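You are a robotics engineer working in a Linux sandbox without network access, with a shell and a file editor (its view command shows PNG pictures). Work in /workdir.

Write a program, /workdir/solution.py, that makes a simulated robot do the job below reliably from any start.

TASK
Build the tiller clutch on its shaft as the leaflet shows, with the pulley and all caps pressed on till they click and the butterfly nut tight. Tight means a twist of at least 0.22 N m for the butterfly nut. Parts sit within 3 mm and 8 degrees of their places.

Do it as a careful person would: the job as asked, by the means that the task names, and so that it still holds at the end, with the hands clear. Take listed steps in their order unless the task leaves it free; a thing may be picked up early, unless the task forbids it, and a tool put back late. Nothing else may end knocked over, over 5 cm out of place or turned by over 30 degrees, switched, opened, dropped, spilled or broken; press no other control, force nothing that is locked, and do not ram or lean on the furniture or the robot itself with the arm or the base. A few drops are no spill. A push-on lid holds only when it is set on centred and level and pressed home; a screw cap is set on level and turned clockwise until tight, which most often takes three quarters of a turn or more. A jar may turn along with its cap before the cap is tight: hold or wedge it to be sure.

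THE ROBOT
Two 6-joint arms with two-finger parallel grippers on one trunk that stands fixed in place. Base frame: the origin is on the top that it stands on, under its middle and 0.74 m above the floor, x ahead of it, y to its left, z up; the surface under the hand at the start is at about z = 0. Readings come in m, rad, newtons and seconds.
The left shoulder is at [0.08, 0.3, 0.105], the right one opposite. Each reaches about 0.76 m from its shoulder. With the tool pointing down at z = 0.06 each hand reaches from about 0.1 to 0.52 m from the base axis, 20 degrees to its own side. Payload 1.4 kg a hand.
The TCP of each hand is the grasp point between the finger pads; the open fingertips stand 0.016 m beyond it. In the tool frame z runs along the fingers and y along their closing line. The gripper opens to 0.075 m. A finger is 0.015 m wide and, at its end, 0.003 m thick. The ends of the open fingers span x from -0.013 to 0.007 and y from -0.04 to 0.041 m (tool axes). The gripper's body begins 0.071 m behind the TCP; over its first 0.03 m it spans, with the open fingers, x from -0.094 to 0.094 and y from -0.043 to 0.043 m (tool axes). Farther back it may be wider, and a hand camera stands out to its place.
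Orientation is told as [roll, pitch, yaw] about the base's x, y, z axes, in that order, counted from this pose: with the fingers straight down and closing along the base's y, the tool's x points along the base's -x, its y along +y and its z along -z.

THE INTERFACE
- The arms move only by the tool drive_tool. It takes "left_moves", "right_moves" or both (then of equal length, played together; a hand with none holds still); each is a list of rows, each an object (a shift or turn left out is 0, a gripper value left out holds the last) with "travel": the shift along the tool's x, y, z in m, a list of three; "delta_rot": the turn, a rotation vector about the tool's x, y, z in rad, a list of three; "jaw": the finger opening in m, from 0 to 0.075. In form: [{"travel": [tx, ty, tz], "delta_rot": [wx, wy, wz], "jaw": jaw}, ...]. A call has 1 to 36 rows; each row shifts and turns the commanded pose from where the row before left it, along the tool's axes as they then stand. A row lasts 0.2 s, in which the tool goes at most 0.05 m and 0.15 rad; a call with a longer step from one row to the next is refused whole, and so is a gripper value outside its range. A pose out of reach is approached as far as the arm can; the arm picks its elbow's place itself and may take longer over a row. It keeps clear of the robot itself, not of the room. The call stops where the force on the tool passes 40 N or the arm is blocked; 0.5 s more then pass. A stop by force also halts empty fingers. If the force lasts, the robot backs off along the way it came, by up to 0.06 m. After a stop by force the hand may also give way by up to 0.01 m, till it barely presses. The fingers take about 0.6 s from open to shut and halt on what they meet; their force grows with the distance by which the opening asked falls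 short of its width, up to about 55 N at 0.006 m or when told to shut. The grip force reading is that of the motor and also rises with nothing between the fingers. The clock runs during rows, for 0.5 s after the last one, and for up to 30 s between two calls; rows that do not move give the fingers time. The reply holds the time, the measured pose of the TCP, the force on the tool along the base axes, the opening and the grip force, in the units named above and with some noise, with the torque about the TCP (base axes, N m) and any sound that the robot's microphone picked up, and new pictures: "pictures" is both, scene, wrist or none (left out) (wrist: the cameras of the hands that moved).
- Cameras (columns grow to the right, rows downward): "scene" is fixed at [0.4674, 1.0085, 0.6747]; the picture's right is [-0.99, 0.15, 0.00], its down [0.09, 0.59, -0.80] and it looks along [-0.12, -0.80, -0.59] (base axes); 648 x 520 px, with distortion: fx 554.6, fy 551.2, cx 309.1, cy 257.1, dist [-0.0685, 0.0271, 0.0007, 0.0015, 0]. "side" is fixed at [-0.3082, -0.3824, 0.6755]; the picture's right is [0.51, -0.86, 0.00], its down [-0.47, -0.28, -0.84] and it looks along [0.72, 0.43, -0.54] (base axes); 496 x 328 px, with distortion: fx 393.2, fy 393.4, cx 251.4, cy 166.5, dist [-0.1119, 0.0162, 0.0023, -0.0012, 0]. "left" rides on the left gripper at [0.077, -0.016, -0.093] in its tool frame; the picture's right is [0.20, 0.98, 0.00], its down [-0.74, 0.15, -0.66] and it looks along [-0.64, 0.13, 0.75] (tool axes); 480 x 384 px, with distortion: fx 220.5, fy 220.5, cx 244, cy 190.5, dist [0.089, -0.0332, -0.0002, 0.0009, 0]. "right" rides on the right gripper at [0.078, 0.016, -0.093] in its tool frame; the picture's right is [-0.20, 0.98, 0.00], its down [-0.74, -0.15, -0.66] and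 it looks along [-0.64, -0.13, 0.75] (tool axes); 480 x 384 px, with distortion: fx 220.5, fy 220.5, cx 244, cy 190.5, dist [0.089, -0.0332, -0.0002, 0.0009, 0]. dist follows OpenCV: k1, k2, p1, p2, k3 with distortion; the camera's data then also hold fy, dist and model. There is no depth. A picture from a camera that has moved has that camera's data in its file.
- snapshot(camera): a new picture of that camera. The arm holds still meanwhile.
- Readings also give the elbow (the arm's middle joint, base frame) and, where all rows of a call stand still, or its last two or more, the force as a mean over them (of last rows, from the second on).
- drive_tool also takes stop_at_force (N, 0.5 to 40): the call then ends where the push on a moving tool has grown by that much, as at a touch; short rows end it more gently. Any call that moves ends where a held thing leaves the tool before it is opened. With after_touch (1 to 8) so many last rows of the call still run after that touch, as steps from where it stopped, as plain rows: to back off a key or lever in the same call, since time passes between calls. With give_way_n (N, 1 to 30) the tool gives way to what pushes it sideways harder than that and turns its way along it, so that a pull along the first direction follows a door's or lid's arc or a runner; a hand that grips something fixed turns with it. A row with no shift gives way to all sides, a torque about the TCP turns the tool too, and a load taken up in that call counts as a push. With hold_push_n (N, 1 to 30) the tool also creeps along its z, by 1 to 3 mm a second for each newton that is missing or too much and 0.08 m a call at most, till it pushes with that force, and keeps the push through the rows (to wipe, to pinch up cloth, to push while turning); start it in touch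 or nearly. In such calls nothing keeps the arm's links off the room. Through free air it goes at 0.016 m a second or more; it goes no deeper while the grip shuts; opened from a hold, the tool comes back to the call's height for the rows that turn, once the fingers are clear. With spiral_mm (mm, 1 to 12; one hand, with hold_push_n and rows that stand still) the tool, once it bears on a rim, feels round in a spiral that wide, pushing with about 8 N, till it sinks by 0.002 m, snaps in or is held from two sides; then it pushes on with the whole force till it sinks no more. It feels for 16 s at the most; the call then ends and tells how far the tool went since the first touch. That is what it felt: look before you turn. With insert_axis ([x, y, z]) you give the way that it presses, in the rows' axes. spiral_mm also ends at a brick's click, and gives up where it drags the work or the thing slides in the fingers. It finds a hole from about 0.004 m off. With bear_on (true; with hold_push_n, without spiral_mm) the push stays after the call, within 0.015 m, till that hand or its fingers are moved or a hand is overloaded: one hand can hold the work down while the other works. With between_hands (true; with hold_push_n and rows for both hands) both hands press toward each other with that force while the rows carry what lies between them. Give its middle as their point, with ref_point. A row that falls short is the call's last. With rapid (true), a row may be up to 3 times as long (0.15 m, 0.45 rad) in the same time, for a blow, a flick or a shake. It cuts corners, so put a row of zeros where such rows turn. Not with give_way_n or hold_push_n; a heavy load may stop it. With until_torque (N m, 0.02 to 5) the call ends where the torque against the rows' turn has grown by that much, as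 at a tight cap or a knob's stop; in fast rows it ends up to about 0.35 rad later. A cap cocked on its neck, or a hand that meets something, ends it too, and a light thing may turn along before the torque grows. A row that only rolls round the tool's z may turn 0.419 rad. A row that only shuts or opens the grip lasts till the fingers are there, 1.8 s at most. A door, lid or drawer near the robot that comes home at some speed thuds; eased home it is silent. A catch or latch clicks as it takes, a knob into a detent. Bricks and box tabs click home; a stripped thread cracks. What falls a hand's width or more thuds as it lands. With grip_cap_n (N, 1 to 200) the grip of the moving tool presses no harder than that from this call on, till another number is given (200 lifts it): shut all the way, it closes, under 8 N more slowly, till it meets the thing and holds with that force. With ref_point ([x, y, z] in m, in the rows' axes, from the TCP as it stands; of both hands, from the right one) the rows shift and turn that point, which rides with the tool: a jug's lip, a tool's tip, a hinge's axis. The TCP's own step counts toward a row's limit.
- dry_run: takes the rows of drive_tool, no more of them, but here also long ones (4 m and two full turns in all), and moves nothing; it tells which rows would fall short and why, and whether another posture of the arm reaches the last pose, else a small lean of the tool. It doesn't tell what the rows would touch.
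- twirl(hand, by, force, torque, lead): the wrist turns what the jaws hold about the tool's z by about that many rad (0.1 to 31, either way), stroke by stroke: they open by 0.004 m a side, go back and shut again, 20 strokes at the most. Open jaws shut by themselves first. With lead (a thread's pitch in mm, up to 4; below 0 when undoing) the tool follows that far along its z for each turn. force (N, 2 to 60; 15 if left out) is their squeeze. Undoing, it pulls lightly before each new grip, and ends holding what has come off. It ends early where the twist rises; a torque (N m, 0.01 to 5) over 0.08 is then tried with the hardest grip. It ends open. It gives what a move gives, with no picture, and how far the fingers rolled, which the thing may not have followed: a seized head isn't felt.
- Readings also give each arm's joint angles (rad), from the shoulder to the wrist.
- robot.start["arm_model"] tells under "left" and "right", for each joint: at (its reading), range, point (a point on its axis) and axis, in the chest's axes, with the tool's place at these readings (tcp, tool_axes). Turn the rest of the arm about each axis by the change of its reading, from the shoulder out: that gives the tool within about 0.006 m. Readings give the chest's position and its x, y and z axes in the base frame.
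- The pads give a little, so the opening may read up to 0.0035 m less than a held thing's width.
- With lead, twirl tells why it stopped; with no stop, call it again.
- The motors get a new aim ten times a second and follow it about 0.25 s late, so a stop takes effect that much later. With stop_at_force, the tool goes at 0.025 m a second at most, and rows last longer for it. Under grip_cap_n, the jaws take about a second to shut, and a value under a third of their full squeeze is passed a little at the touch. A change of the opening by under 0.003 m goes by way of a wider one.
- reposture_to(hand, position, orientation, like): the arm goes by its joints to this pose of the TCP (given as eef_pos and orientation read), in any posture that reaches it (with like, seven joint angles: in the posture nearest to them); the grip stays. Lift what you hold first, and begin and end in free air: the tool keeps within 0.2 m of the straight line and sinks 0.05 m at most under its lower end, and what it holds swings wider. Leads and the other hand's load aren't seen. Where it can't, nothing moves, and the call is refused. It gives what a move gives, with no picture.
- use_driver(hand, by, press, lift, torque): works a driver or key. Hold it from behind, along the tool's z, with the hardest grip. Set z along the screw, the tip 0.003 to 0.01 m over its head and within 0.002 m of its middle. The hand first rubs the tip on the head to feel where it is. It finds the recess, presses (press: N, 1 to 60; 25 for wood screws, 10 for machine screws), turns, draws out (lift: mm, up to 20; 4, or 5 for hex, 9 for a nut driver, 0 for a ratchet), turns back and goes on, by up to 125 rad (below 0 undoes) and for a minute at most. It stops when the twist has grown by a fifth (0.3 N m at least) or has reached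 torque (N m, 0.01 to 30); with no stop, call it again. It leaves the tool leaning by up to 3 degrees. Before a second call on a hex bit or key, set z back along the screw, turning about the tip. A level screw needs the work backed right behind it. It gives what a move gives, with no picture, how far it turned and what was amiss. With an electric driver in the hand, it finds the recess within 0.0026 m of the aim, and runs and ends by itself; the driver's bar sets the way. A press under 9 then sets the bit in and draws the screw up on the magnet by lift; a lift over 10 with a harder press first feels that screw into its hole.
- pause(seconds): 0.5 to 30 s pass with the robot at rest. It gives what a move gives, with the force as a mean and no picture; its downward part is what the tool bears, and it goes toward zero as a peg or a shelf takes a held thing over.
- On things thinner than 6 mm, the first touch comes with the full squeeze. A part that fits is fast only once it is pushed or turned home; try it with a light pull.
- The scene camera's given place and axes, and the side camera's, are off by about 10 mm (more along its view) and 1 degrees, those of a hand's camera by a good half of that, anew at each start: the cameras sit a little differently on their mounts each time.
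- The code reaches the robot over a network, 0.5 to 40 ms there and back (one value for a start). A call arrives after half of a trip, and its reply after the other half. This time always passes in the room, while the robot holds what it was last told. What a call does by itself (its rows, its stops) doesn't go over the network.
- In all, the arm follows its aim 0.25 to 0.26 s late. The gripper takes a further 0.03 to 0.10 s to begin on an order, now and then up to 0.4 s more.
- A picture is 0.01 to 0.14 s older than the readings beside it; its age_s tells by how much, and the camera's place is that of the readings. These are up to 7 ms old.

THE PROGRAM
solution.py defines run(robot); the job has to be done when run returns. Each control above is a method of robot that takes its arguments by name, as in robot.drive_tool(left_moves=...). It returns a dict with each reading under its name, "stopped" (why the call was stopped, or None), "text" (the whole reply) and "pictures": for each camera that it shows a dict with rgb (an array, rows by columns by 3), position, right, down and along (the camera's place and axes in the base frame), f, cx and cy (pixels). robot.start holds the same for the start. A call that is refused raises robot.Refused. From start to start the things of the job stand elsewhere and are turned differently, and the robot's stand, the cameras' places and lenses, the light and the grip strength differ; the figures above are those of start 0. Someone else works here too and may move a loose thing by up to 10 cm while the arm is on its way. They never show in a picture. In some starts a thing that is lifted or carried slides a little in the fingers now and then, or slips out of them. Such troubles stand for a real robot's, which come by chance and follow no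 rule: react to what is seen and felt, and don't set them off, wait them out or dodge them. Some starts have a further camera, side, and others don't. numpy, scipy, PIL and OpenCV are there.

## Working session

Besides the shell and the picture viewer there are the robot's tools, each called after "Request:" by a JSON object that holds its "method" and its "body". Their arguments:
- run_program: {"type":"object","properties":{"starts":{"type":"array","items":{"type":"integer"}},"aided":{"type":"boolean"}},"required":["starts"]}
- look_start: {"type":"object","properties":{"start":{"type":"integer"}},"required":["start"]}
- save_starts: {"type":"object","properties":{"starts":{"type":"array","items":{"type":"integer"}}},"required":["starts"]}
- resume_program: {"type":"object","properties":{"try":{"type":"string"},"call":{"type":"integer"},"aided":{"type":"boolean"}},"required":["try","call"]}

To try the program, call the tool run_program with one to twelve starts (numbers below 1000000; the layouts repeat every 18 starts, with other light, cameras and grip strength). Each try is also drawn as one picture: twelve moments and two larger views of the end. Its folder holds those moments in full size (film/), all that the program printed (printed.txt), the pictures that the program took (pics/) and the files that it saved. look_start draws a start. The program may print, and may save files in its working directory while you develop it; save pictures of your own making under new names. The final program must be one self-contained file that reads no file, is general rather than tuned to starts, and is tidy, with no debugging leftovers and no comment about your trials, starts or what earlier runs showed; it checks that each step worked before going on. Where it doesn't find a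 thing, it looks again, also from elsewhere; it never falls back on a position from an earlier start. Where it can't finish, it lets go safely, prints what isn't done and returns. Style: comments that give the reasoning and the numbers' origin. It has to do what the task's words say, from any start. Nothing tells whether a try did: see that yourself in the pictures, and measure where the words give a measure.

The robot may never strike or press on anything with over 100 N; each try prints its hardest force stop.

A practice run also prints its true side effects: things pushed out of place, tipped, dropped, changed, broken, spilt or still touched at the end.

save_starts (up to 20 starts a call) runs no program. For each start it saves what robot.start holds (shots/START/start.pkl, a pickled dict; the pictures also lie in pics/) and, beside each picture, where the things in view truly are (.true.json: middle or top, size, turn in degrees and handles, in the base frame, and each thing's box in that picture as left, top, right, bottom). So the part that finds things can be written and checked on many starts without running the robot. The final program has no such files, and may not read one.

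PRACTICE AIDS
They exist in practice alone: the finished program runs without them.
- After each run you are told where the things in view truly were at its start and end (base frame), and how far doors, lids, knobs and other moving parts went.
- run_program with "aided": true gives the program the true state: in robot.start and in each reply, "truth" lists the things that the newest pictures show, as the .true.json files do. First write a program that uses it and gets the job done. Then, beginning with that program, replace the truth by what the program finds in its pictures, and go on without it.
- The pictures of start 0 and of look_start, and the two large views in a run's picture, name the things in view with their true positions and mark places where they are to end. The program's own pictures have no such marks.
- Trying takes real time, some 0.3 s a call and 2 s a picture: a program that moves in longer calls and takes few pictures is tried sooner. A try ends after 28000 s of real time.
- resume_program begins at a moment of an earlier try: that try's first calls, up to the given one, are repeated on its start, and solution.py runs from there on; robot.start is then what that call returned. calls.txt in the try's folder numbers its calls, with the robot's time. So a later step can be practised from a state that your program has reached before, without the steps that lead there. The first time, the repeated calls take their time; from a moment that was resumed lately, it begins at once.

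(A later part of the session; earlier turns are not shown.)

```bash
cd /workdir && cat src/20_shapes.py src/25_parts.py src/27_kinds.py src/28_steps.py
```

```text
# --------------------------------------------------------------------------------------------
# Shapes. A shape is a function that tells which edges are seen from an eye, all in mm in the
# thing's own frame. An edge is a row: a point, the direction of the edge (the thing lies to
# its left as seen from the eye) and the kind of contrast to expect across it.
# --------------------------------------------------------------------------------------------

ANY, WARMER, BRIGHTER, DARKER = range(4)


def circle(radius, x=0.0, y=0.0):
    return arc(radius, 0, 360, 36, x, y)[:-1]


def arc(radius, first, last, pieces, x=0.0, y=0.0):
    angle = np.linspace(first, last, pieces + 1) * DEG
    return np.c_[x + radius * np.cos(angle), y + radius * np.sin(angle)]


def rectangle(half_x, half_y, x=0.0):
    return np.array([[1, 1], [-1, 1], [-1, -1], [1, -1]]) * [half_x, half_y] + [x, 0.0]


def strokes(starts, ends, kind, gap=1.5):
    """Edge points spread evenly over some straight lines, about gap apart."""
    starts, ends = np.reshape(starts, (-1, 3)), np.reshape(ends, (-1, 3))
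    marks = np.r_[0, np.cumsum(length(ends - starts))]
    count = int(np.ceil(marks[-1] / gap))
    along = (np.arange(count) + 0.5) * marks[-1] / max(count, 1)
    line = np.searchsorted(marks, along) - 1
    way = unit(ends - starts)[line]
    return np.c_[starts[line] + way * (along - marks[line])[:, None], way, np.full(count, kind)]


def loop(outline, z, kind, gap=1.5):
    """All of a level, counter-clockwise outline."""
    corners = np.c_[outline, np.full(len(outline), z)]
    return strokes(corners, np.roll(corners, -1, 0), kind, gap)


def facing(eye, edges):
    """Which points of a loop lie on walls that are turned toward the eye."""
    toward = eye - edges[:, :3]
    return toward[:, X] * edges[:, 4] - toward[:, Y] * edges[:, 3] > 0


def from_side(eye, edges):
    """A level loop as it runs for an eye that may be under it."""
    edges[eye[Z] < edges[:, Z], 3:6] *= -1
    return edges


def prism(eye, outline, low, high, kind, chamfer=0.0, gap=1.5):
    """The silhouette of an upright prism whose upper edge may be chamfered."""
    foot, head = loop(outline, low, kind, gap), loop(outline, high - chamfer, kind, gap)
    foot = foot[facing(eye, foot) == (eye[Z] > low)]
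    head = head[facing(eye, head) != (eye[Z] > high)]
    # Where the chamfer is turned away from the eye, its upper edge is the one that shows.
    slope = np.c_[head[:, 4], -head[:, 3], np.ones(len(head))]
    hidden = ((eye - head[:, :3]) * slope).sum(1) < 0
    head[hidden, :3] += chamfer * slope[hidden] * [-1, -1, 1]
    corners = np.c_[outline, np.full(len(outline), low)]
    front = facing(eye, np.c_[corners, np.roll(corners, -1, 0) - corners])
    rising, falling = corners[~front & np.roll(front, 1)], corners[front & ~np.roll(front, 1)]
    up = [0, 0, high - chamfer - low]
    flanks = strokes(np.r_[rising, falling + up], np.r_[rising + up, falling], kind, gap)
    return np.r_[from_side(eye, foot), from_side(eye, head), flanks]


def bore(eye, outline, low, high, kind=DARKER, gap=1.2):
    """The mouth of a hole, at the end that the eye sees."""
    return from_side(eye, loop(outline, high if eye[Z] > high else low, kind, gap))


def unhidden(eye, edges, posts):
    """The edges that are not behind any upright cylinder (x, y, radius, low, high)."""
    posts, points = np.array(posts, float), edges[:, None, :3]
    ray = eye - points + 1e-9
    ends = np.clip([(posts[:, 3] + 0.3 - points[..., Z]) / ray[..., Z], (posts[:, 4] - 0.3 - points[..., Z]) / ray[..., Z]], 0, 1)
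    to_axis = posts[:, :2] - points[..., :2]
    nearest = (to_axis * ray[..., :2]).sum(-1) / np.square(ray[..., :2]).sum(-1)
    nearest = np.clip(nearest, ends.min(0), ends.max(0))
    inside = length(to_axis - nearest[..., None] * ray[..., :2]) < posts[:, 2] - 0.3
    return edges[~(inside & (ends[0] != ends[1])).any(1)]
# --------------------------------------------------------------------------------------------
# The clutch. All sizes are in mm, measured by fitting these shapes to close pictures.
# --------------------------------------------------------------------------------------------

# The base's frame lies on the table under the shaft, with the label toward -x.
ROTOR_TOP, COLLAR_TOP, SHANK_TOP, SHAFT_TOP = 44.6, 65.0, 96.6, 123.0
PIVOT_TOP, GUIDE_TOP, PIN_CIRCLE = 63.4, 54.7, 33.0
SHOE_ANGLES = (95, 215, 335)
# A shoe's frame lies at the centre of its arc; its holes are 35 degrees to either side.
PIVOT_HOLE, GUIDE_HOLE = arc(PIN_CIRCLE, -35, 35, 1)
PIVOT_PINS = arc(PIN_CIRCLE, 60, 300, 2)
GUIDE_PINS = arc(PIN_CIRCLE, 130, 370, 2)
SHAFT = [(0, 0, 9.8, ROTOR_TOP, COLLAR_TOP), (0, 0, 5.8, COLLAR_TOP, SHANK_TOP), (0, 0, 4.75, SHANK_TOP, SHAFT_TOP)]
PINS = [(x, y, 3.2, ROTOR_TOP, PIVOT_TOP) for x, y in PIVOT_PINS] + [(x, y, 2.25, ROTOR_TOP, GUIDE_TOP) for x, y in GUIDE_PINS]
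BASE_POSTS = [(0, 0, 30, 10, 39.6), (0, 0, 42.3, 39.6, ROTOR_TOP)] + SHAFT + PINS
SHOE_OUTLINE = np.r_[arc(41.1, -52, -30, 3), arc(43.9, -30, 48, 12), arc(41.1, 48, 52, 1), arc(23, 52, -52, 10)]


def base_shape(eye, posts=()):
    """The base with its rotor and shaft; posts stand for the things that hide some of it."""
    far = loop(rectangle(69.85, 75.03), 8.3, WARMER, 4)
    # The plate's near sides show two edges close together, and the fit needs to know of both.
    near = np.r_[loop(rectangle(69.26, 74.12), 0, DARKER, 7), loop(rectangle(68.6, 73.5), 7.5, BRIGHTER, 7)]
    outward = np.c_[near[:, 4], -near[:, 3], near[:, 5]]
    edges = [far[~facing(eye, far)], near[facing(eye - 0.2 * eye[Z] * outward, near)]]
    edges.append(loop(rectangle(6.3, 42.1, -60.9), 10.3, BRIGHTER, 2.8))
    edges.append(prism(eye, circle(42.3), 39.6, ROTOR_TOP, ANY, gap=3.5))
    for x, y, radius, low, high in SHAFT + PINS:
        post = prism(eye, circle(radius, x, y), low + 1, high, DARKER if high == GUIDE_TOP else ANY, 0.5, 2)
        edges.append(post[post[:, Z] > low + 1.1])
    return unhidden(eye, np.concatenate(edges), BASE_POSTS + list(posts))


def shoe_shape(eye):
    holes = [bore(eye, circle(radius, *at), 0, 13, gap=0.6) for radius, at in ((3.6, PIVOT_HOLE), (2.8, GUIDE_HOLE))]
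    return np.concatenate([prism(eye, SHOE_OUTLINE, 0, 13, ANY), *holes])


def pin_cap_shape(eye):
    return prism(eye, circle(6.9), 0, 9.65, WARMER, 1.35, 1)


def thread_cap_shape(eye):
    return prism(eye, circle(7.4), 0, 13.8, WARMER, 2.8, 1)


def sleeve_shape(eye):
    return np.r_[prism(eye, circle(9.85), 0.5, 27.3, WARMER), bore(eye, circle(6.4), 0.5, 27.3)]


def thrust_washer_shape(eye):
    return np.r_[prism(eye, circle(16.75), 0, 2.9, ANY), bore(eye, circle(6.4), 0, 2.9, ANY)]


def top_washer_shape(eye):
    return np.r_[prism(eye, circle(13.8), 0, 2.9, ANY), bore(eye, circle(5.4), 0, 2.9, ANY)]


def board_shape(eye):
    return prism(eye, rectangle(55, 28), 0, 10, WARMER, gap=3)


def pulley_shape(eye):
    edges = [loop(circle(28.05), 17.8, WARMER), prism(eye, circle(28.05), 0, 2.5, ANY, gap=4), bore(eye, circle(15.15), 0, 17.8)]
    return unhidden(eye, np.concatenate(edges), [(0, 0, 28, 15.3, 17.8), (0, 0, 19, 2.5, 15.3)])


def drum_shape(eye):
    edges = [prism(eye, circle(48.5), 0, 27, DARKER, 2.7, 2.5), loop(circle(15.1), 48.8, BRIGHTER, 2), bore(eye, circle(10.2), 0, 48.8)]
    return unhidden(eye, np.concatenate(edges), [(0, 0, 15.1, 27, 48.8)])


def nut_shape(eye):
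    """The nut's sides mirror the table, so only its top ring and the ridges of its wings count."""
    ridge = np.array([[7.4, -2, 12.7], [10.3, -2, 20.9], [16.9, -2, 21.8], [16.9, 2, 21.8], [10.3, 2, 20.9], [7.4, 2, 12.7]])
    edges = [loop(circle(8.57), 12, WARMER, 1.2), bore(eye, circle(5.23), 0, 12.15, ANY)]
    for side in (1, -1):
        wing = strokes(ridge[:-1] * [side, side, 1], ridge[1:] * [side, side, 1], WARMER, 0.8)
        edges.append(wing[(wing[:, Z] > 19.5) | (side * eye[X] < 0.3 * eye[Z])])
    return unhidden(eye, np.concatenate(edges), [(x, 0, 2.5, 4, 17) for x in (-17, -13, 13, 17)])


# Of a finger, in mm in the tool's frame: x, the distance from its inner face, and z.
FINGER_EDGES = np.array([
    [[5.72, 3.04, 15.0], [5.75, 7.31, -8.9]],
    [[6.04, 7.52, -11.0], [5.82, 24.42, -50.8]],
    [[-42.87, 1.72, -24.9], [-7.04, -0.24, 15.0]],
    [[6.03, 0.2, 16.0], [6.03, 2.8, 16.0]],
])
# Its cross sections from the tip to the root: z, the x of its back, and its thickness.
FINGER_SECTIONS = np.array([[16, -6.3, 3], [-10, -29.5, 7.4], [-28, -46, 15], [-42, -66, 21], [-52, -94, 26]])
FINGER_FRONT = 5.8


def finger_shape(opening, eye):
    ends = FINGER_EDGES + [0, opening / MM / 2, 0]
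    mirrored = ends * [1, -1, 1]
    return strokes(np.r_[ends[:, 1], mirrored[:, 0]], np.r_[ends[:, 0], mirrored[:, 1]], DARKER, 1.2)


def finger_corners(opening, z=FINGER_SECTIONS[:, 0]):
    """The corners of both fingers' cross sections at these z, in metres: finger, section, corner."""
    back, thick = (np.interp(-np.asarray(z), -FINGER_SECTIONS[:, 0], FINGER_SECTIONS[:, i]) for i in (1, 2))
    half = opening / MM / 2
    corners = [np.broadcast_arrays(x, y, z) for x in (FINGER_FRONT, back) for y in (half, half + thick)]
    finger = np.transpose(corners, (2, 0, 1)) * MM
    return np.array([finger, finger * [1, -1, 1]])


# The leaflet's frame lies under its middle with y toward its back; the sheet leans that way.
SHEET = shift(0, -0.095, 0.003) @ turn(X, 62 * DEG)
SHEET_HEIGHT = 297


def leaflet_shape(eye):
    edges = loop(rectangle(210, SHEET_HEIGHT / 2) + [0, SHEET_HEIGHT / 2], 0, BRIGHTER, 7)
    return np.c_[carry(SHEET, edges[:, :3] * MM) / MM, edges[:, 3:6] @ SHEET[:3, :3].T, edges[:, 6]]
# posts: cylinders (x, y, radius, low, high) that enclose the part. width: across the grip.
# tips: the x and z in the part's frame that the fingertips go to. alike: the turns that leave it
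# the same. mouth: how far up its hole begins.
ROUND = np.arange(0, 360, 10) * DEG
Kind = namedtuple("Kind", "name shape posts width tips alike mouth", defaults=[tuple(ROUND), 0])

# Fingers across a shoe's width would foul the shaft, so it is held from end to end.
SHOE = Kind("shoe", shoe_shape, [(x, y, 11, 0, 13) for x, y in arc(33, -36, 36, 4)], 64.8, (25.3, 5), (0,))
PIN_CAP = Kind("pin cap", pin_cap_shape, [(0, 0, 7, 0, 10)], 14, (0, 2.5))
THRUST_WASHER = Kind("thrust washer", thrust_washer_shape, [(0, 0, 17, 0, 3)], 34, (0, -2.5))
SLEEVE = Kind("bearing sleeve", sleeve_shape, [(0, 0, 10, 0, 28)], 20, (0, 13))
DRUM = Kind("drum", drum_shape, [(0, 0, 48.5, 0, 26), (0, 0, 15, 26, 50)], 30, (0, 32), mouth=23)
PULLEY = Kind("pulley", pulley_shape, [(0, 0, 28, 0, 18)], 56, (0, 1))
TOP_WASHER = Kind("top washer", top_washer_shape, [(0, 0, 14, 0, 3)], 28, (0, -2.5))
NUT_POSTS = [(0, 0, 9, 0, 12)] + [(x, 0, 3, 3, 22) for x in (-17, -12, 12, 17)]
NUT = Kind("butterfly nut", nut_shape, NUT_POSTS, 18, (0, 3), (0, np.pi))
THREAD_CAP = Kind("thread cap", thread_cap_shape, [(0, 0, 7.5, 0, 14)], 15, (0, 3.5))
BOARD_POSTS = [(x, y, 16, 0, 10) for x in (-42, -21, 0, 21, 42) for y in (-15, 15)] + [(x, 0, 7, 0, 27) for x in (-28, 28)]
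BOARD = Kind("peg board", board_shape, BOARD_POSTS, 56, None, (0, np.pi))


class Thing:
    """A part: its pose in the room, and in the tool's frame (grip) while it is held."""

    def __init__(self, kind, pose):
        self.kind, self.pose = kind, pose
        self.grip = None
        self.fitted = False

    def load(self):
        rims = [np.c_[circle(radius, x, y)[::3], np.full(12, low)] for x, y, radius, low, _ in self.kind.posts]
        return carry(self.grip, np.concatenate(rims) * MM)


FINGERTIPS = shift(z=0.016)


def grasps_of(kind, pitches=np.arange(-0.6, 0.96, 0.1)):
    """Tool poses in a part's frame. A tipped finger's corner dips, so it is held that much higher."""
    heading, pitch = combinations((0, np.pi) if kind == SHOE else 0, pitches)
    x, z = kind.tips
    return shift(x * MM, 0, (z + FINGER_FRONT * abs(np.sin(pitch))) * MM) @ hand_at(heading, pitch) @ inverse(FINGERTIPS)
class Step:
    """A step of the leaflet: the seats of its parts in the base's frame, and the top (mm) of the
    pin or shaft that they go onto."""

    def __init__(self, kind, height, top, places=((0, 0),), yaws=0, clicks=False):
        self.kind, self.clicks = kind, clicks
        self.seats = flat(*np.transpose(places) * MM, np.multiply(yaws, DEG), height * MM)
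        self.rise = (top - height) * MM


STEPS = [
    Step(SHOE, ROTOR_TOP, PIVOT_TOP, yaws=SHOE_ANGLES),
    Step(PIN_CAP, 57.6, PIVOT_TOP, places=PIVOT_PINS, clicks=True),
    Step(THRUST_WASHER, COLLAR_TOP, SHAFT_TOP),
    Step(SLEEVE, 68, SHAFT_TOP),
    Step(DRUM, 45, SHAFT_TOP),
    Step(PULLEY, 71, SHAFT_TOP, clicks=True),
    Step(TOP_WASHER, 96.3, SHAFT_TOP),
    Step(NUT, 99.3, SHAFT_TOP),
    Step(THREAD_CAP, 113, SHAFT_TOP, clicks=True),
]
# A part is brought in this far over the top of its pin.
HOVER = 0.012
```

```bash
cd /workdir && cat src/30_views.py src/40_arm.py
```

```text
# --------------------------------------------------------------------------------------------
# Pictures: fitting shapes to them.
# --------------------------------------------------------------------------------------------

# From RGB to brightness, blue against red, and green against purple.
OPPONENT = np.float32([[0.3, 0.5, 0.2], [-0.7, 0.0, 0.7], [-0.35, 0.7, -0.35]])

Fit = namedtuple("Fit", "pose spread information score count")


def sample(image, pixels, method=cv2.INTER_LINEAR):
    pixels = np.float32(pixels)
    return cv2.remap(image, pixels[..., 0], pixels[..., 1], method, borderMode=cv2.BORDER_REPLICATE)


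def contrast(change, kind):
    """How strongly a change of colour, going outward over an edge, is of the kind expected."""
    size = length(change)
    choices = [size, np.where(change[..., 1] > 0, size, 0), -change[..., 0], change[..., 0]]
    return np.choose(kind.astype(int), choices)


class View:
    """A picture with its lens, the camera's pose in the room, and where the hand doesn't hide it."""

    def __init__(self, picture, pose=None):
        self.rgb = np.asarray(picture["rgb"], np.uint8)
        self.focal = np.array([picture["f"], picture.get("fy", picture["f"])])
        self.centre = np.array([picture["cx"], picture["cy"]])
        self.bend = np.array(picture.get("dist", np.zeros(5)), float)
        if pose is None:
            pose = shift(*picture["position"])
            axes = np.transpose([picture["right"], picture["down"], picture["along"]])
            pose[:3, :3] = Rotation.from_matrix(axes).as_matrix()
        self.pose = pose
        self.colours = cv2.GaussianBlur(np.float32(self.rgb), (0, 0), 0.6) @ OPPONENT.T
        self.clear = np.zeros(self.rgb.shape[:2], np.uint8)
        self.clear[3:-3, 3:-3] = 1

    def pixels(self, pose, points):
        """Where points that are given in the frame pose show in the picture."""
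        local = carry(inverse(self.pose) @ pose, points)
        depth = np.maximum(local[..., Z], 1e-4)
        x, y = local[..., X] / depth, local[..., Y] / depth
        # The lens polynomial only holds inside the picture (r2 < 2), so it is frozen beyond.
        r2 = np.minimum(x * x + y * y, 2.5)
        k1, k2, p1, p2, k3 = self.bend
        gain = 1 + r2 * (k1 + r2 * (k2 + r2 * k3)) + 2 * (p1 * y + p2 * x) * (r2 < 2.5)
        return np.stack([x * gain + p2 * r2, y * gain + p1 * r2], -1) * self.focal + self.centre

    def on_level(self, pixels, z):
        """The points of the room at height z that show at these pixels; NaN above the horizon."""
        lens = np.r_[np.c_[np.diag(self.focal), self.centre], [[0, 0, 1]]]
        rays = cv2.undistortPoints(np.reshape(pixels, (-1, 1, 2)).astype(float), lens, self.bend)[:, 0]
        rays = np.c_[rays, np.ones(len(rays))] @ self.pose[:3, :3].T
        fall = np.where(rays[:, Z] < -0.05, rays[:, Z], np.nan)
        return self.pose[:3, 3] + rays * ((z - self.pose[Z, 3]) / fall)[:, None]

    def shows(self, pixels):
        seen = sample(self.clear, np.reshape(pixels, (-1, pixels.shape[-2], 2)), cv2.INTER_NEAREST)
        return seen.reshape(pixels.shape[:-1]) > 0

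    def edges(self, shape, pose):
        """A shape's edges as seen from here, in metres."""
        return shape((inverse(pose) @ self.pose)[:3, 3] / MM) * [MM, MM, MM, 1, 1, 1, 1]

    def trace(self, pose, edges):
        """The pixels of edges and the outward normals there."""
        at = self.pixels(pose, edges[:, :3])
        way = unit(self.pixels(pose, edges[:, :3] + 1e-4 * edges[:, 3:6]) - at)
        return at, way[..., ::-1] * [-1, 1]

    def scan(self, shape, poses, blur=1.2):
        """A rough score for each of many poses that differ too little to show other edges."""
        edges = self.edges(shape, poses[len(poses) // 2])
        at, normal = self.trace(poses, edges[:: len(edges) // 100 + 1])
        soft = cv2.GaussianBlur(self.colours, (0, 0), blur)
        change = sample(soft, at + blur * normal) - sample(soft, at - blur * normal)
        strength = contrast(change, edges[:: len(edges) // 100 + 1, 6])
        seen = self.shows(at)
        return (seen * strength / (abs(strength) + 15)).sum(1) / np.maximum(seen.sum(1), 0.6 * seen.shape[1])

    def match(self, at, normal, kind, reach):
        """For each edge point: how many pixels outward the picture's edge lies, and its weight."""
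        steps = np.arange(-reach - 1, reach + 1.01, 0.5)
        across = at[:, None] + steps[:, None] * normal[:, None]
        beside = 0.7 * normal[:, None, ::-1] * [1, -1]
        profile = sum(sample(self.colours, across + side * beside, cv2.INTER_CUBIC) for side in (-1, 1)) / 2
        strength = contrast(profile[:, 2:] - profile[:, :-2], kind[:, None])
        before, here, after = strength[:, :-2], strength[:, 1:-1], strength[:, 2:]
        nearness = np.exp(-((steps[2:-2] / reach) ** 2))
        merit = np.where((here >= before) & (here > after) & (here > 3), np.minimum(here, 40), 0) * nearness
        best = np.arange(len(at)), merit.argmax(1)
        before, here, after = before[best], here[best], after[best]
        offset = steps[2:-2][best[1]] + 0.25 * (before - after) / np.minimum(before - 2 * here + after, -1e-6)
        found = merit[best] > 0
        return np.where(found, offset, 0), np.where(found, here**2 / (here**2 + 64), 0)

    def fit(self, shape, guess, doubt, reaches=(5, 3, 2, 2), first=None):
        """Fits a shape's pose to the picture, given a guess with the covariance doubt.

        The score is the share of the shape's visible edges that the picture bears out.
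        """
        prior = np.linalg.inv(doubt + 1e-12 * np.eye(6))
        pose = guess if first is None else first
        for reach in reaches:
            edges = self.edges(shape, pose)
            at, normal = self.trace(pose, edges)
            seen = self.shows(at) if len(at) else np.zeros(0, bool)
            if seen.sum() < 8:
                return Fit(guess, doubt, np.zeros((6, 6)), 0.0, 0)
            edges, at, normal = edges[seen], at[seen], normal[seen]
            offset, weight = self.match(at, normal, edges[:, 6], reach)
            moved = self.pixels(pose @ shift(*(1e-6 * np.eye(3))), edges[:, :3])
            gain = ((moved - at) * normal).sum(-1).T / 1e-6
            gain = np.c_[gain, np.cross(edges[:, :3], gain)]
            pull, step = prior @ between(guess, pose), np.zeros(6)
            for tolerance in reach * np.array([1, 0.5, 0.3, 0.25]):
                trust = weight / (1 + ((offset - gain @ step) / tolerance) ** 2)
                information = (gain.T * trust) @ gain / EDGE_NOISE**2
                step = np.linalg.solve(information + prior, gain.T @ (trust * offset) / EDGE_NOISE**2 - pull)
            pose = pose @ motion(step)
        score = np.mean(weight * np.exp(-(((offset - gain @ step) / 0.9) ** 2)))
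        return Fit(pose, np.linalg.inv(information + prior), information, score, len(at))


# Edges are found to 0.25 px, but neighbours err alike, so each one counts for less.
EDGE_NOISE = 0.7
# --------------------------------------------------------------------------------------------
# An arm: where it truly is, how it moves, and what its camera sees.
# --------------------------------------------------------------------------------------------

# What sets the true hand apart from the read one, and how large each error is on this robot.
ZERO, FOOT, SAG, PLAY, MOUNT = (slice(i, i + 6) for i in range(0, 30, 6))
USUAL_ERRORS = np.zeros(30)
USUAL_ERRORS[SAG] = np.array([0, 0.1, 0.1, 0.15, 0.15, 0]) * DEG
USUAL_ERRORS[PLAY] = np.array([-0.13, -0.03, -0.03, -0.03, -0.07, -0.12]) * DEG
ERROR_SIZES = np.r_[
    np.full(6, 2 * DEG),
    [8 * MM, 8 * MM, 6 * MM, 0.7 * DEG, 0.7 * DEG, 0.01 * DEG],
    np.full(6, 0.1 * DEG),
    np.array([0.08, 0.03, 0.03, 0.05, 0.06, 0.1]) * DEG,
    [6 * MM] * 3 + [0.3 * DEG] * 3,
]
# What this model leaves unexplained at each joint.
JOINT_NOISE = np.array([0.06, 0.05, 0.05, 0.08, 0.08, 0.1]) * DEG
# A motor turns this far to either side while it takes up its gear's play.
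PLAY_WIDTH = 0.2 * DEG
# Friction holds each joint this far behind its aim; the motors pull with so many N m per rad.
LAG = np.array([0.2, 0.5, 0.45, 0.35, 0.2, 0.3]) * DEG
STIFFNESS = np.array([80, 80, 80, 10, 10, 10])
WIDEST = 0.075
FEET = {"left": shift(0.06, 0.3, 0.105), "right": shift(0.06, -0.3, 0.105)}


class Setback(Exception):
    """A step didn't work this time."""


class Arm:
    def __init__(self, side, link):
        self.side, self.link = side, link
        self.errors = USUAL_ERRORS.copy()
        self.play = np.zeros(6)
        self.q = None
        self.read(link.robot.start)
        self.mount = inverse(self.told) @ View(link.robot.start["pictures"][side]).pose
        self.aim, self.bias, self.jaw = self.told, np.zeros(6), WIDEST

    def read(self, reply):
        self.told = shift(*reply[f"{self.side}_eef_pos"])
        self.told[:3, :3] = Rotation.from_euler("xyz", reply[f"{self.side}_orientation"]).as_matrix() @ DOWNWARD[:3, :3]
        angles = np.array(reply[f"{self.side}_joint angles"])
        mirror = 1 if self.side == "right" else -1
        q = (angles[[0, 1, 3, 4, 5, 6]] - [0, 0, 0, 0, np.pi / 2, 0]) * [mirror, 1, 1, 1, mirror, mirror]
        # The joint angles are rounded more coarsely than the position, so it refines them.
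        weights = np.array([10, 10, 10, 1, 1, 1])
        miss = between(self.told_tool(q + 1e-5 * np.eye(7, 6)), self.told) * weights
        gain = (miss[6] - miss[:6]).T / 1e-5
        q = q + np.linalg.solve(gain.T @ gain + 0.1 * np.eye(6), gain.T @ miss[6])
        if self.q is not None:
            self.play = np.clip(self.play + (q - self.q) / PLAY_WIDTH, -1, 1)
        self.q = q
        self.opening = reply[f"{self.side}_opening"]
        self.force = np.array(reply.get(f"{self.side}_mean force", reply[f"{self.side}_contact_force"]))
        self.torque = np.array(reply[f"{self.side}_wrist_torque"])

    def told_tool(self, q):
        return FEET[self.side] @ links(q)[-1]

    def frames(self, q, play=0.0, errors=None):
        """The true frames of the links in the room when the motors read q."""
        errors = self.errors if errors is None else errors
        true = q + errors[..., ZERO] + errors[..., SAG] * weight_on_joints(q) + errors[..., PLAY] * play
        foot = FEET[self.side] @ motion(errors[..., FOOT])
        return [foot @ frame for frame in links(true)]

    def camera(self, q, play=0.0, errors=None):
        errors = self.errors if errors is None else errors
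        return self.frames(q, play, errors)[-1] @ motion(errors[..., MOUNT]) @ self.mount

    @property
    def eye(self):
        """The camera's pose in the tool's frame."""
        return motion(self.errors[MOUNT]) @ self.mount

    @property
    def tool(self):
        return self.frames(self.q, self.play)[-1]

    def solve(self, tool):
        """The motor angles that truly bring the tool from where it is to this pose in the room."""
        q = posture(inverse(FEET[self.side] @ motion(self.errors[FOOT])) @ tool) - self.errors[ZERO]
        q = q - self.errors[SAG] * weight_on_joints(q)
        ahead = q - self.q - self.errors[PLAY] * self.play
        return q - self.errors[PLAY] * np.clip(self.play + 2 * ahead / PLAY_WIDTH, -1, 1)

    def drive(self, postures=(), rest=0, **options):
        """One call that leads the motors' aim through these postures, then rests so many rows."""
        poses = np.concatenate([[self.aim], self.told_tool(np.reshape(postures, (-1, 6)))])
        poses = np.concatenate([poses] + [poses[-1:]] * rest)
        steps = np.round(between(poses[:-1], poses[1:]), 8).tolist()
        rows = [{"travel": step[:3], "delta_rot": step[3:], "jaw": float(self.jaw)} for step in steps]
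        reply = self.link.call("drive_tool", **{f"{self.side}_moves": rows}, **options)
        stopped = reply["stopped"] or "out of reach" * ("out of reach" in reply["text"])
        # Either of these sets the aim back to where the tool is.
        self.aim = self.told if stopped else poses[-1]
        return stopped

    def set_jaw(self, opening, **options):
        self.jaw = min(max(opening, 0.0), WIDEST)
        self.drive(rest=3, **options)

    def follow(self, path, pace=1.0, free=True):
        """Goes through these postures, easing in and out so that the soft joints don't swing.

        Each joint is aimed ahead by its lag. What a free move still misses, as under a load, is
        kept as a bias for the next.
        """
        path = densely(np.r_[[self.q], path], 0.01)
        poses = self.told_tool(path)
        steps = between(poses[:-1], poses[1:])
        effort = np.max([length(steps[:, :3]) / 0.04, length(steps[:, 3:]) / 0.115, abs(np.diff(path, axis=0)).max(1) / 0.15], 0)
        marks = np.r_[0, np.cumsum(effort / pace)]
        count = int(np.ceil(marks[-1] + min(2, 2 * marks[-1]))) or 1
        speed = np.minimum(1, np.minimum(np.arange(count) + 1, count - np.arange(count)) / 3)
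        stops = np.cumsum(speed) / speed.sum() * marks[-1]
        rows = np.transpose([np.interp(stops, marks, joint) for joint in path.T])
        aims = rows + self.bias + LAG * np.tanh(np.diff(np.r_[[self.q], rows], axis=0) / (0.02 * DEG))
        for batch in np.array_split(np.arange(count), count // 36 + 1):
            stopped = self.drive(aims[batch])
            miss = between(self.told, self.told_tool(rows[batch[-1]]))
            if stopped or free and (length(miss[:3]) > 0.02 or length(miss[3:]) > 0.1):
                raise Setback(f"the {self.side} arm didn't get through ({stopped or 'it fell short'})")
        if free:
            self.bias = np.clip(self.bias + 0.5 * (rows[-1] - self.q), -1.5 * DEG, 1.5 * DEG)

    def slide(self, tool, pace=0.5, free=True):
        """Goes straight to a true pose."""
        path = self.solve(line(self.tool, tool, 0.005))
        if leeway(path).min() < -0.02:
            raise Setback(f"the {self.side} arm can't reach there")
        self.follow(path, pace, free)

    def bear(self, push=0.0, twist=0.0):
        """Pushes straight down (N) and twists clockwise (N m) on what the fingers hold fast.

        Aiming straight below would also push sideways, since the wrist is the softest joint.
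        With neither, it takes all strain out of the arm.
        """
        tips = self.frames(self.q + 1e-5 * np.eye(7, 6), self.play)[-1] @ shift(z=0.01)
        moves = between(tips[6], tips[:6]) / 1e-5
        down = -tips[6][Z, :3]
        give = moves @ np.r_[push * down, twist * down] / STIFFNESS
        aims = [posture(inverse(FEET[self.side]) @ self.aim), self.q + self.bias + give]
        return self.drive(densely(np.array(aims), 0.02)[1:], rest=3)

    def look(self, picture=None):
        picture = picture or self.link.call("snapshot", camera=self.side)["pictures"][self.side]
        view = View(picture, self.camera(self.q, self.play))
        view.arm, view.q, view.play = self, self.q, self.play
        corners = finger_corners(self.opening)
        rack = np.transpose(combinations((-94, 8), (-80, 0, 80), (-56, -90))) * MM
        for piece in [rack] + [finger[i : i + 2] for finger in corners for i in range(len(finger) - 1)]:
            outline = cv2.convexHull(np.int32(np.round(view.pixels(self.tool, piece.reshape(-1, 3)))))
            cv2.fillConvexPoly(view.clear, outline, 0)
            cv2.polylines(view.clear, [outline], True, 0, 3)
        return view

    def see_own_fingers(self, picture):
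        """Finds how the camera sits on its mount from where the open fingers show."""
        view, shape = View(picture, self.mount), partial(finger_shape, self.opening)
        poses = shift(*combinations(*[np.arange(-18, 18.1, 1.5) * MM] * 3))
        first = poses[view.scan(shape, poses, 1.8).argmax()]
        doubt = spread(ERROR_SIZES[MOUNT][:3], ERROR_SIZES[MOUNT][3:], self.mount)
        self.fingers = view.fit(shape, np.eye(4), doubt, first=first)
        self.errors[MOUNT] = between(self.fingers.pose, np.eye(4))
        return self.fingers.score


def densely(path, step):
    """A path of postures with more of them put in, at most step (rad) apart."""
    pieces = [np.linspace(a, b, int(abs(b - a).max() / step) + 2)[1:] for a, b in zip(path, path[1:])]
    return np.concatenate([path[:1], *pieces])


def line(first, last, step):
    """Poses along the straight way from one pose to another, without the first."""
    move = between(first, last)
    count = int(max(length(move[:3]) / step, length(move[3:]) / (3.2 * step))) + 1
    return first @ motion(np.arange(1, count + 1)[:, None] / count * move)


class Link:
    """The connection to the robot; it keeps both arms' readings up to date."""

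    def __init__(self, robot):
        self.robot = robot
        self.arms = [Arm(side, self) for side in FEET]

    def call(self, name, **arguments):
        try:
            reply = getattr(self.robot, name)(**arguments)
        except self.robot.Refused as refusal:
            raise Setback(f"{name} was refused: {refusal}") from refusal
        for arm in self.arms:
            if f"{arm.side}_eef_pos" in reply:
                arm.read(reply)
        return reply


Sighting = namedtuple("Sighting", "arm q play pose whitening")


class Calibration:
    """Finds both arms' errors and the base's place together, from pictures of the base."""

    def __init__(self, arms, base):
        self.arms, self.sightings = arms, []
        self.place = np.r_[base[:2, 3], yaw_of(base)]
        self.sizes = np.r_[ERROR_SIZES, ERROR_SIZES, 0.02, 0.02, 5 * DEG]
        self.doubt = np.diag(self.sizes**2)
        self.adjust()

    @property
    def base(self):
        return flat(*self.place)

    def columns(self, arm):
        return np.r_[30 * self.arms.index(arm) + np.arange(30), 60:63]

    def predict(self, arm, q, play):
        """The base's pose in the camera's frame, and how it changes with each unknown."""
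        state = np.r_[arm.errors, self.place] + 1e-6 * np.eye(34, 33)[:, None]
        seen = inverse(arm.camera(q, play, state[..., :30])) @ flat(state[..., 30], state[..., 31], state[..., 32])
        return seen[33], np.moveaxis(between(seen[33], seen[:33]), 0, -1) / 1e-6

    def wobble(self, view):
        """The covariance that the joints' noise gives to the base's pose in a view."""
        seen = inverse(view.arm.camera(view.q + JOINT_NOISE * np.eye(7, 6), view.play)) @ self.base
        moves = between(seen[6], seen[:6])
        return moves.T @ moves + spread(0.1 * MM, 0.02 * DEG)

    def doubt_in(self, view):
        gain, columns = self.predict(view.arm, view.q[None], view.play)[1][0], self.columns(view.arm)
        return gain @ self.doubt[np.ix_(columns, columns)] @ gain.T + self.wobble(view)

    def add(self, view, fit):
        noise = np.linalg.inv(fit.information + np.eye(6)) + self.wobble(view)
        whitening = np.linalg.cholesky(np.linalg.inv(noise)).T
        self.sightings.append(Sighting(view.arm, view.q, view.play, inverse(view.pose) @ fit.pose, whitening))
        self.adjust()

    def adjust(self):
        """Least squares over all sightings; those that disagree with the rest count for less."""
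        for round_ in range(3):
            state = np.concatenate([arm.errors for arm in self.arms] + [self.place])
            normal = np.diag(self.sizes**-2.0)
            pull = normal @ (np.r_[USUAL_ERRORS, USUAL_ERRORS, self.place] - state)
            for arm in self.arms:
                columns = self.columns(arm)
                mount = columns[MOUNT]
                normal[np.ix_(mount, mount)] += arm.fingers.information
                pull[mount] += arm.fingers.information @ (between(arm.fingers.pose, np.eye(4)) - arm.errors[MOUNT])
                own = [sighting[1:] for sighting in self.sightings if sighting.arm is arm]
                if own:
                    q, play, poses, whitening = map(np.array, zip(*own))
                    seen, gain = self.predict(arm, q, play)
                    miss, gain = (whitening @ between(seen, poses)[..., None])[..., 0], whitening @ gain
                    trust = 1 / (1 + (round_ > 0) * np.square(miss).sum(1) / 30)
                    normal[np.ix_(columns, columns)] += np.einsum("n,nij,nik->jk", trust, gain, gain)
                    pull[columns] += np.einsum("n,nij,ni->j", trust, gain, miss)
            self.doubt = np.linalg.inv(normal)
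            state = state + self.doubt @ pull
            self.place = state[60:]
            for arm in self.arms:
                arm.errors = state[self.columns(arm)[:30]]
```

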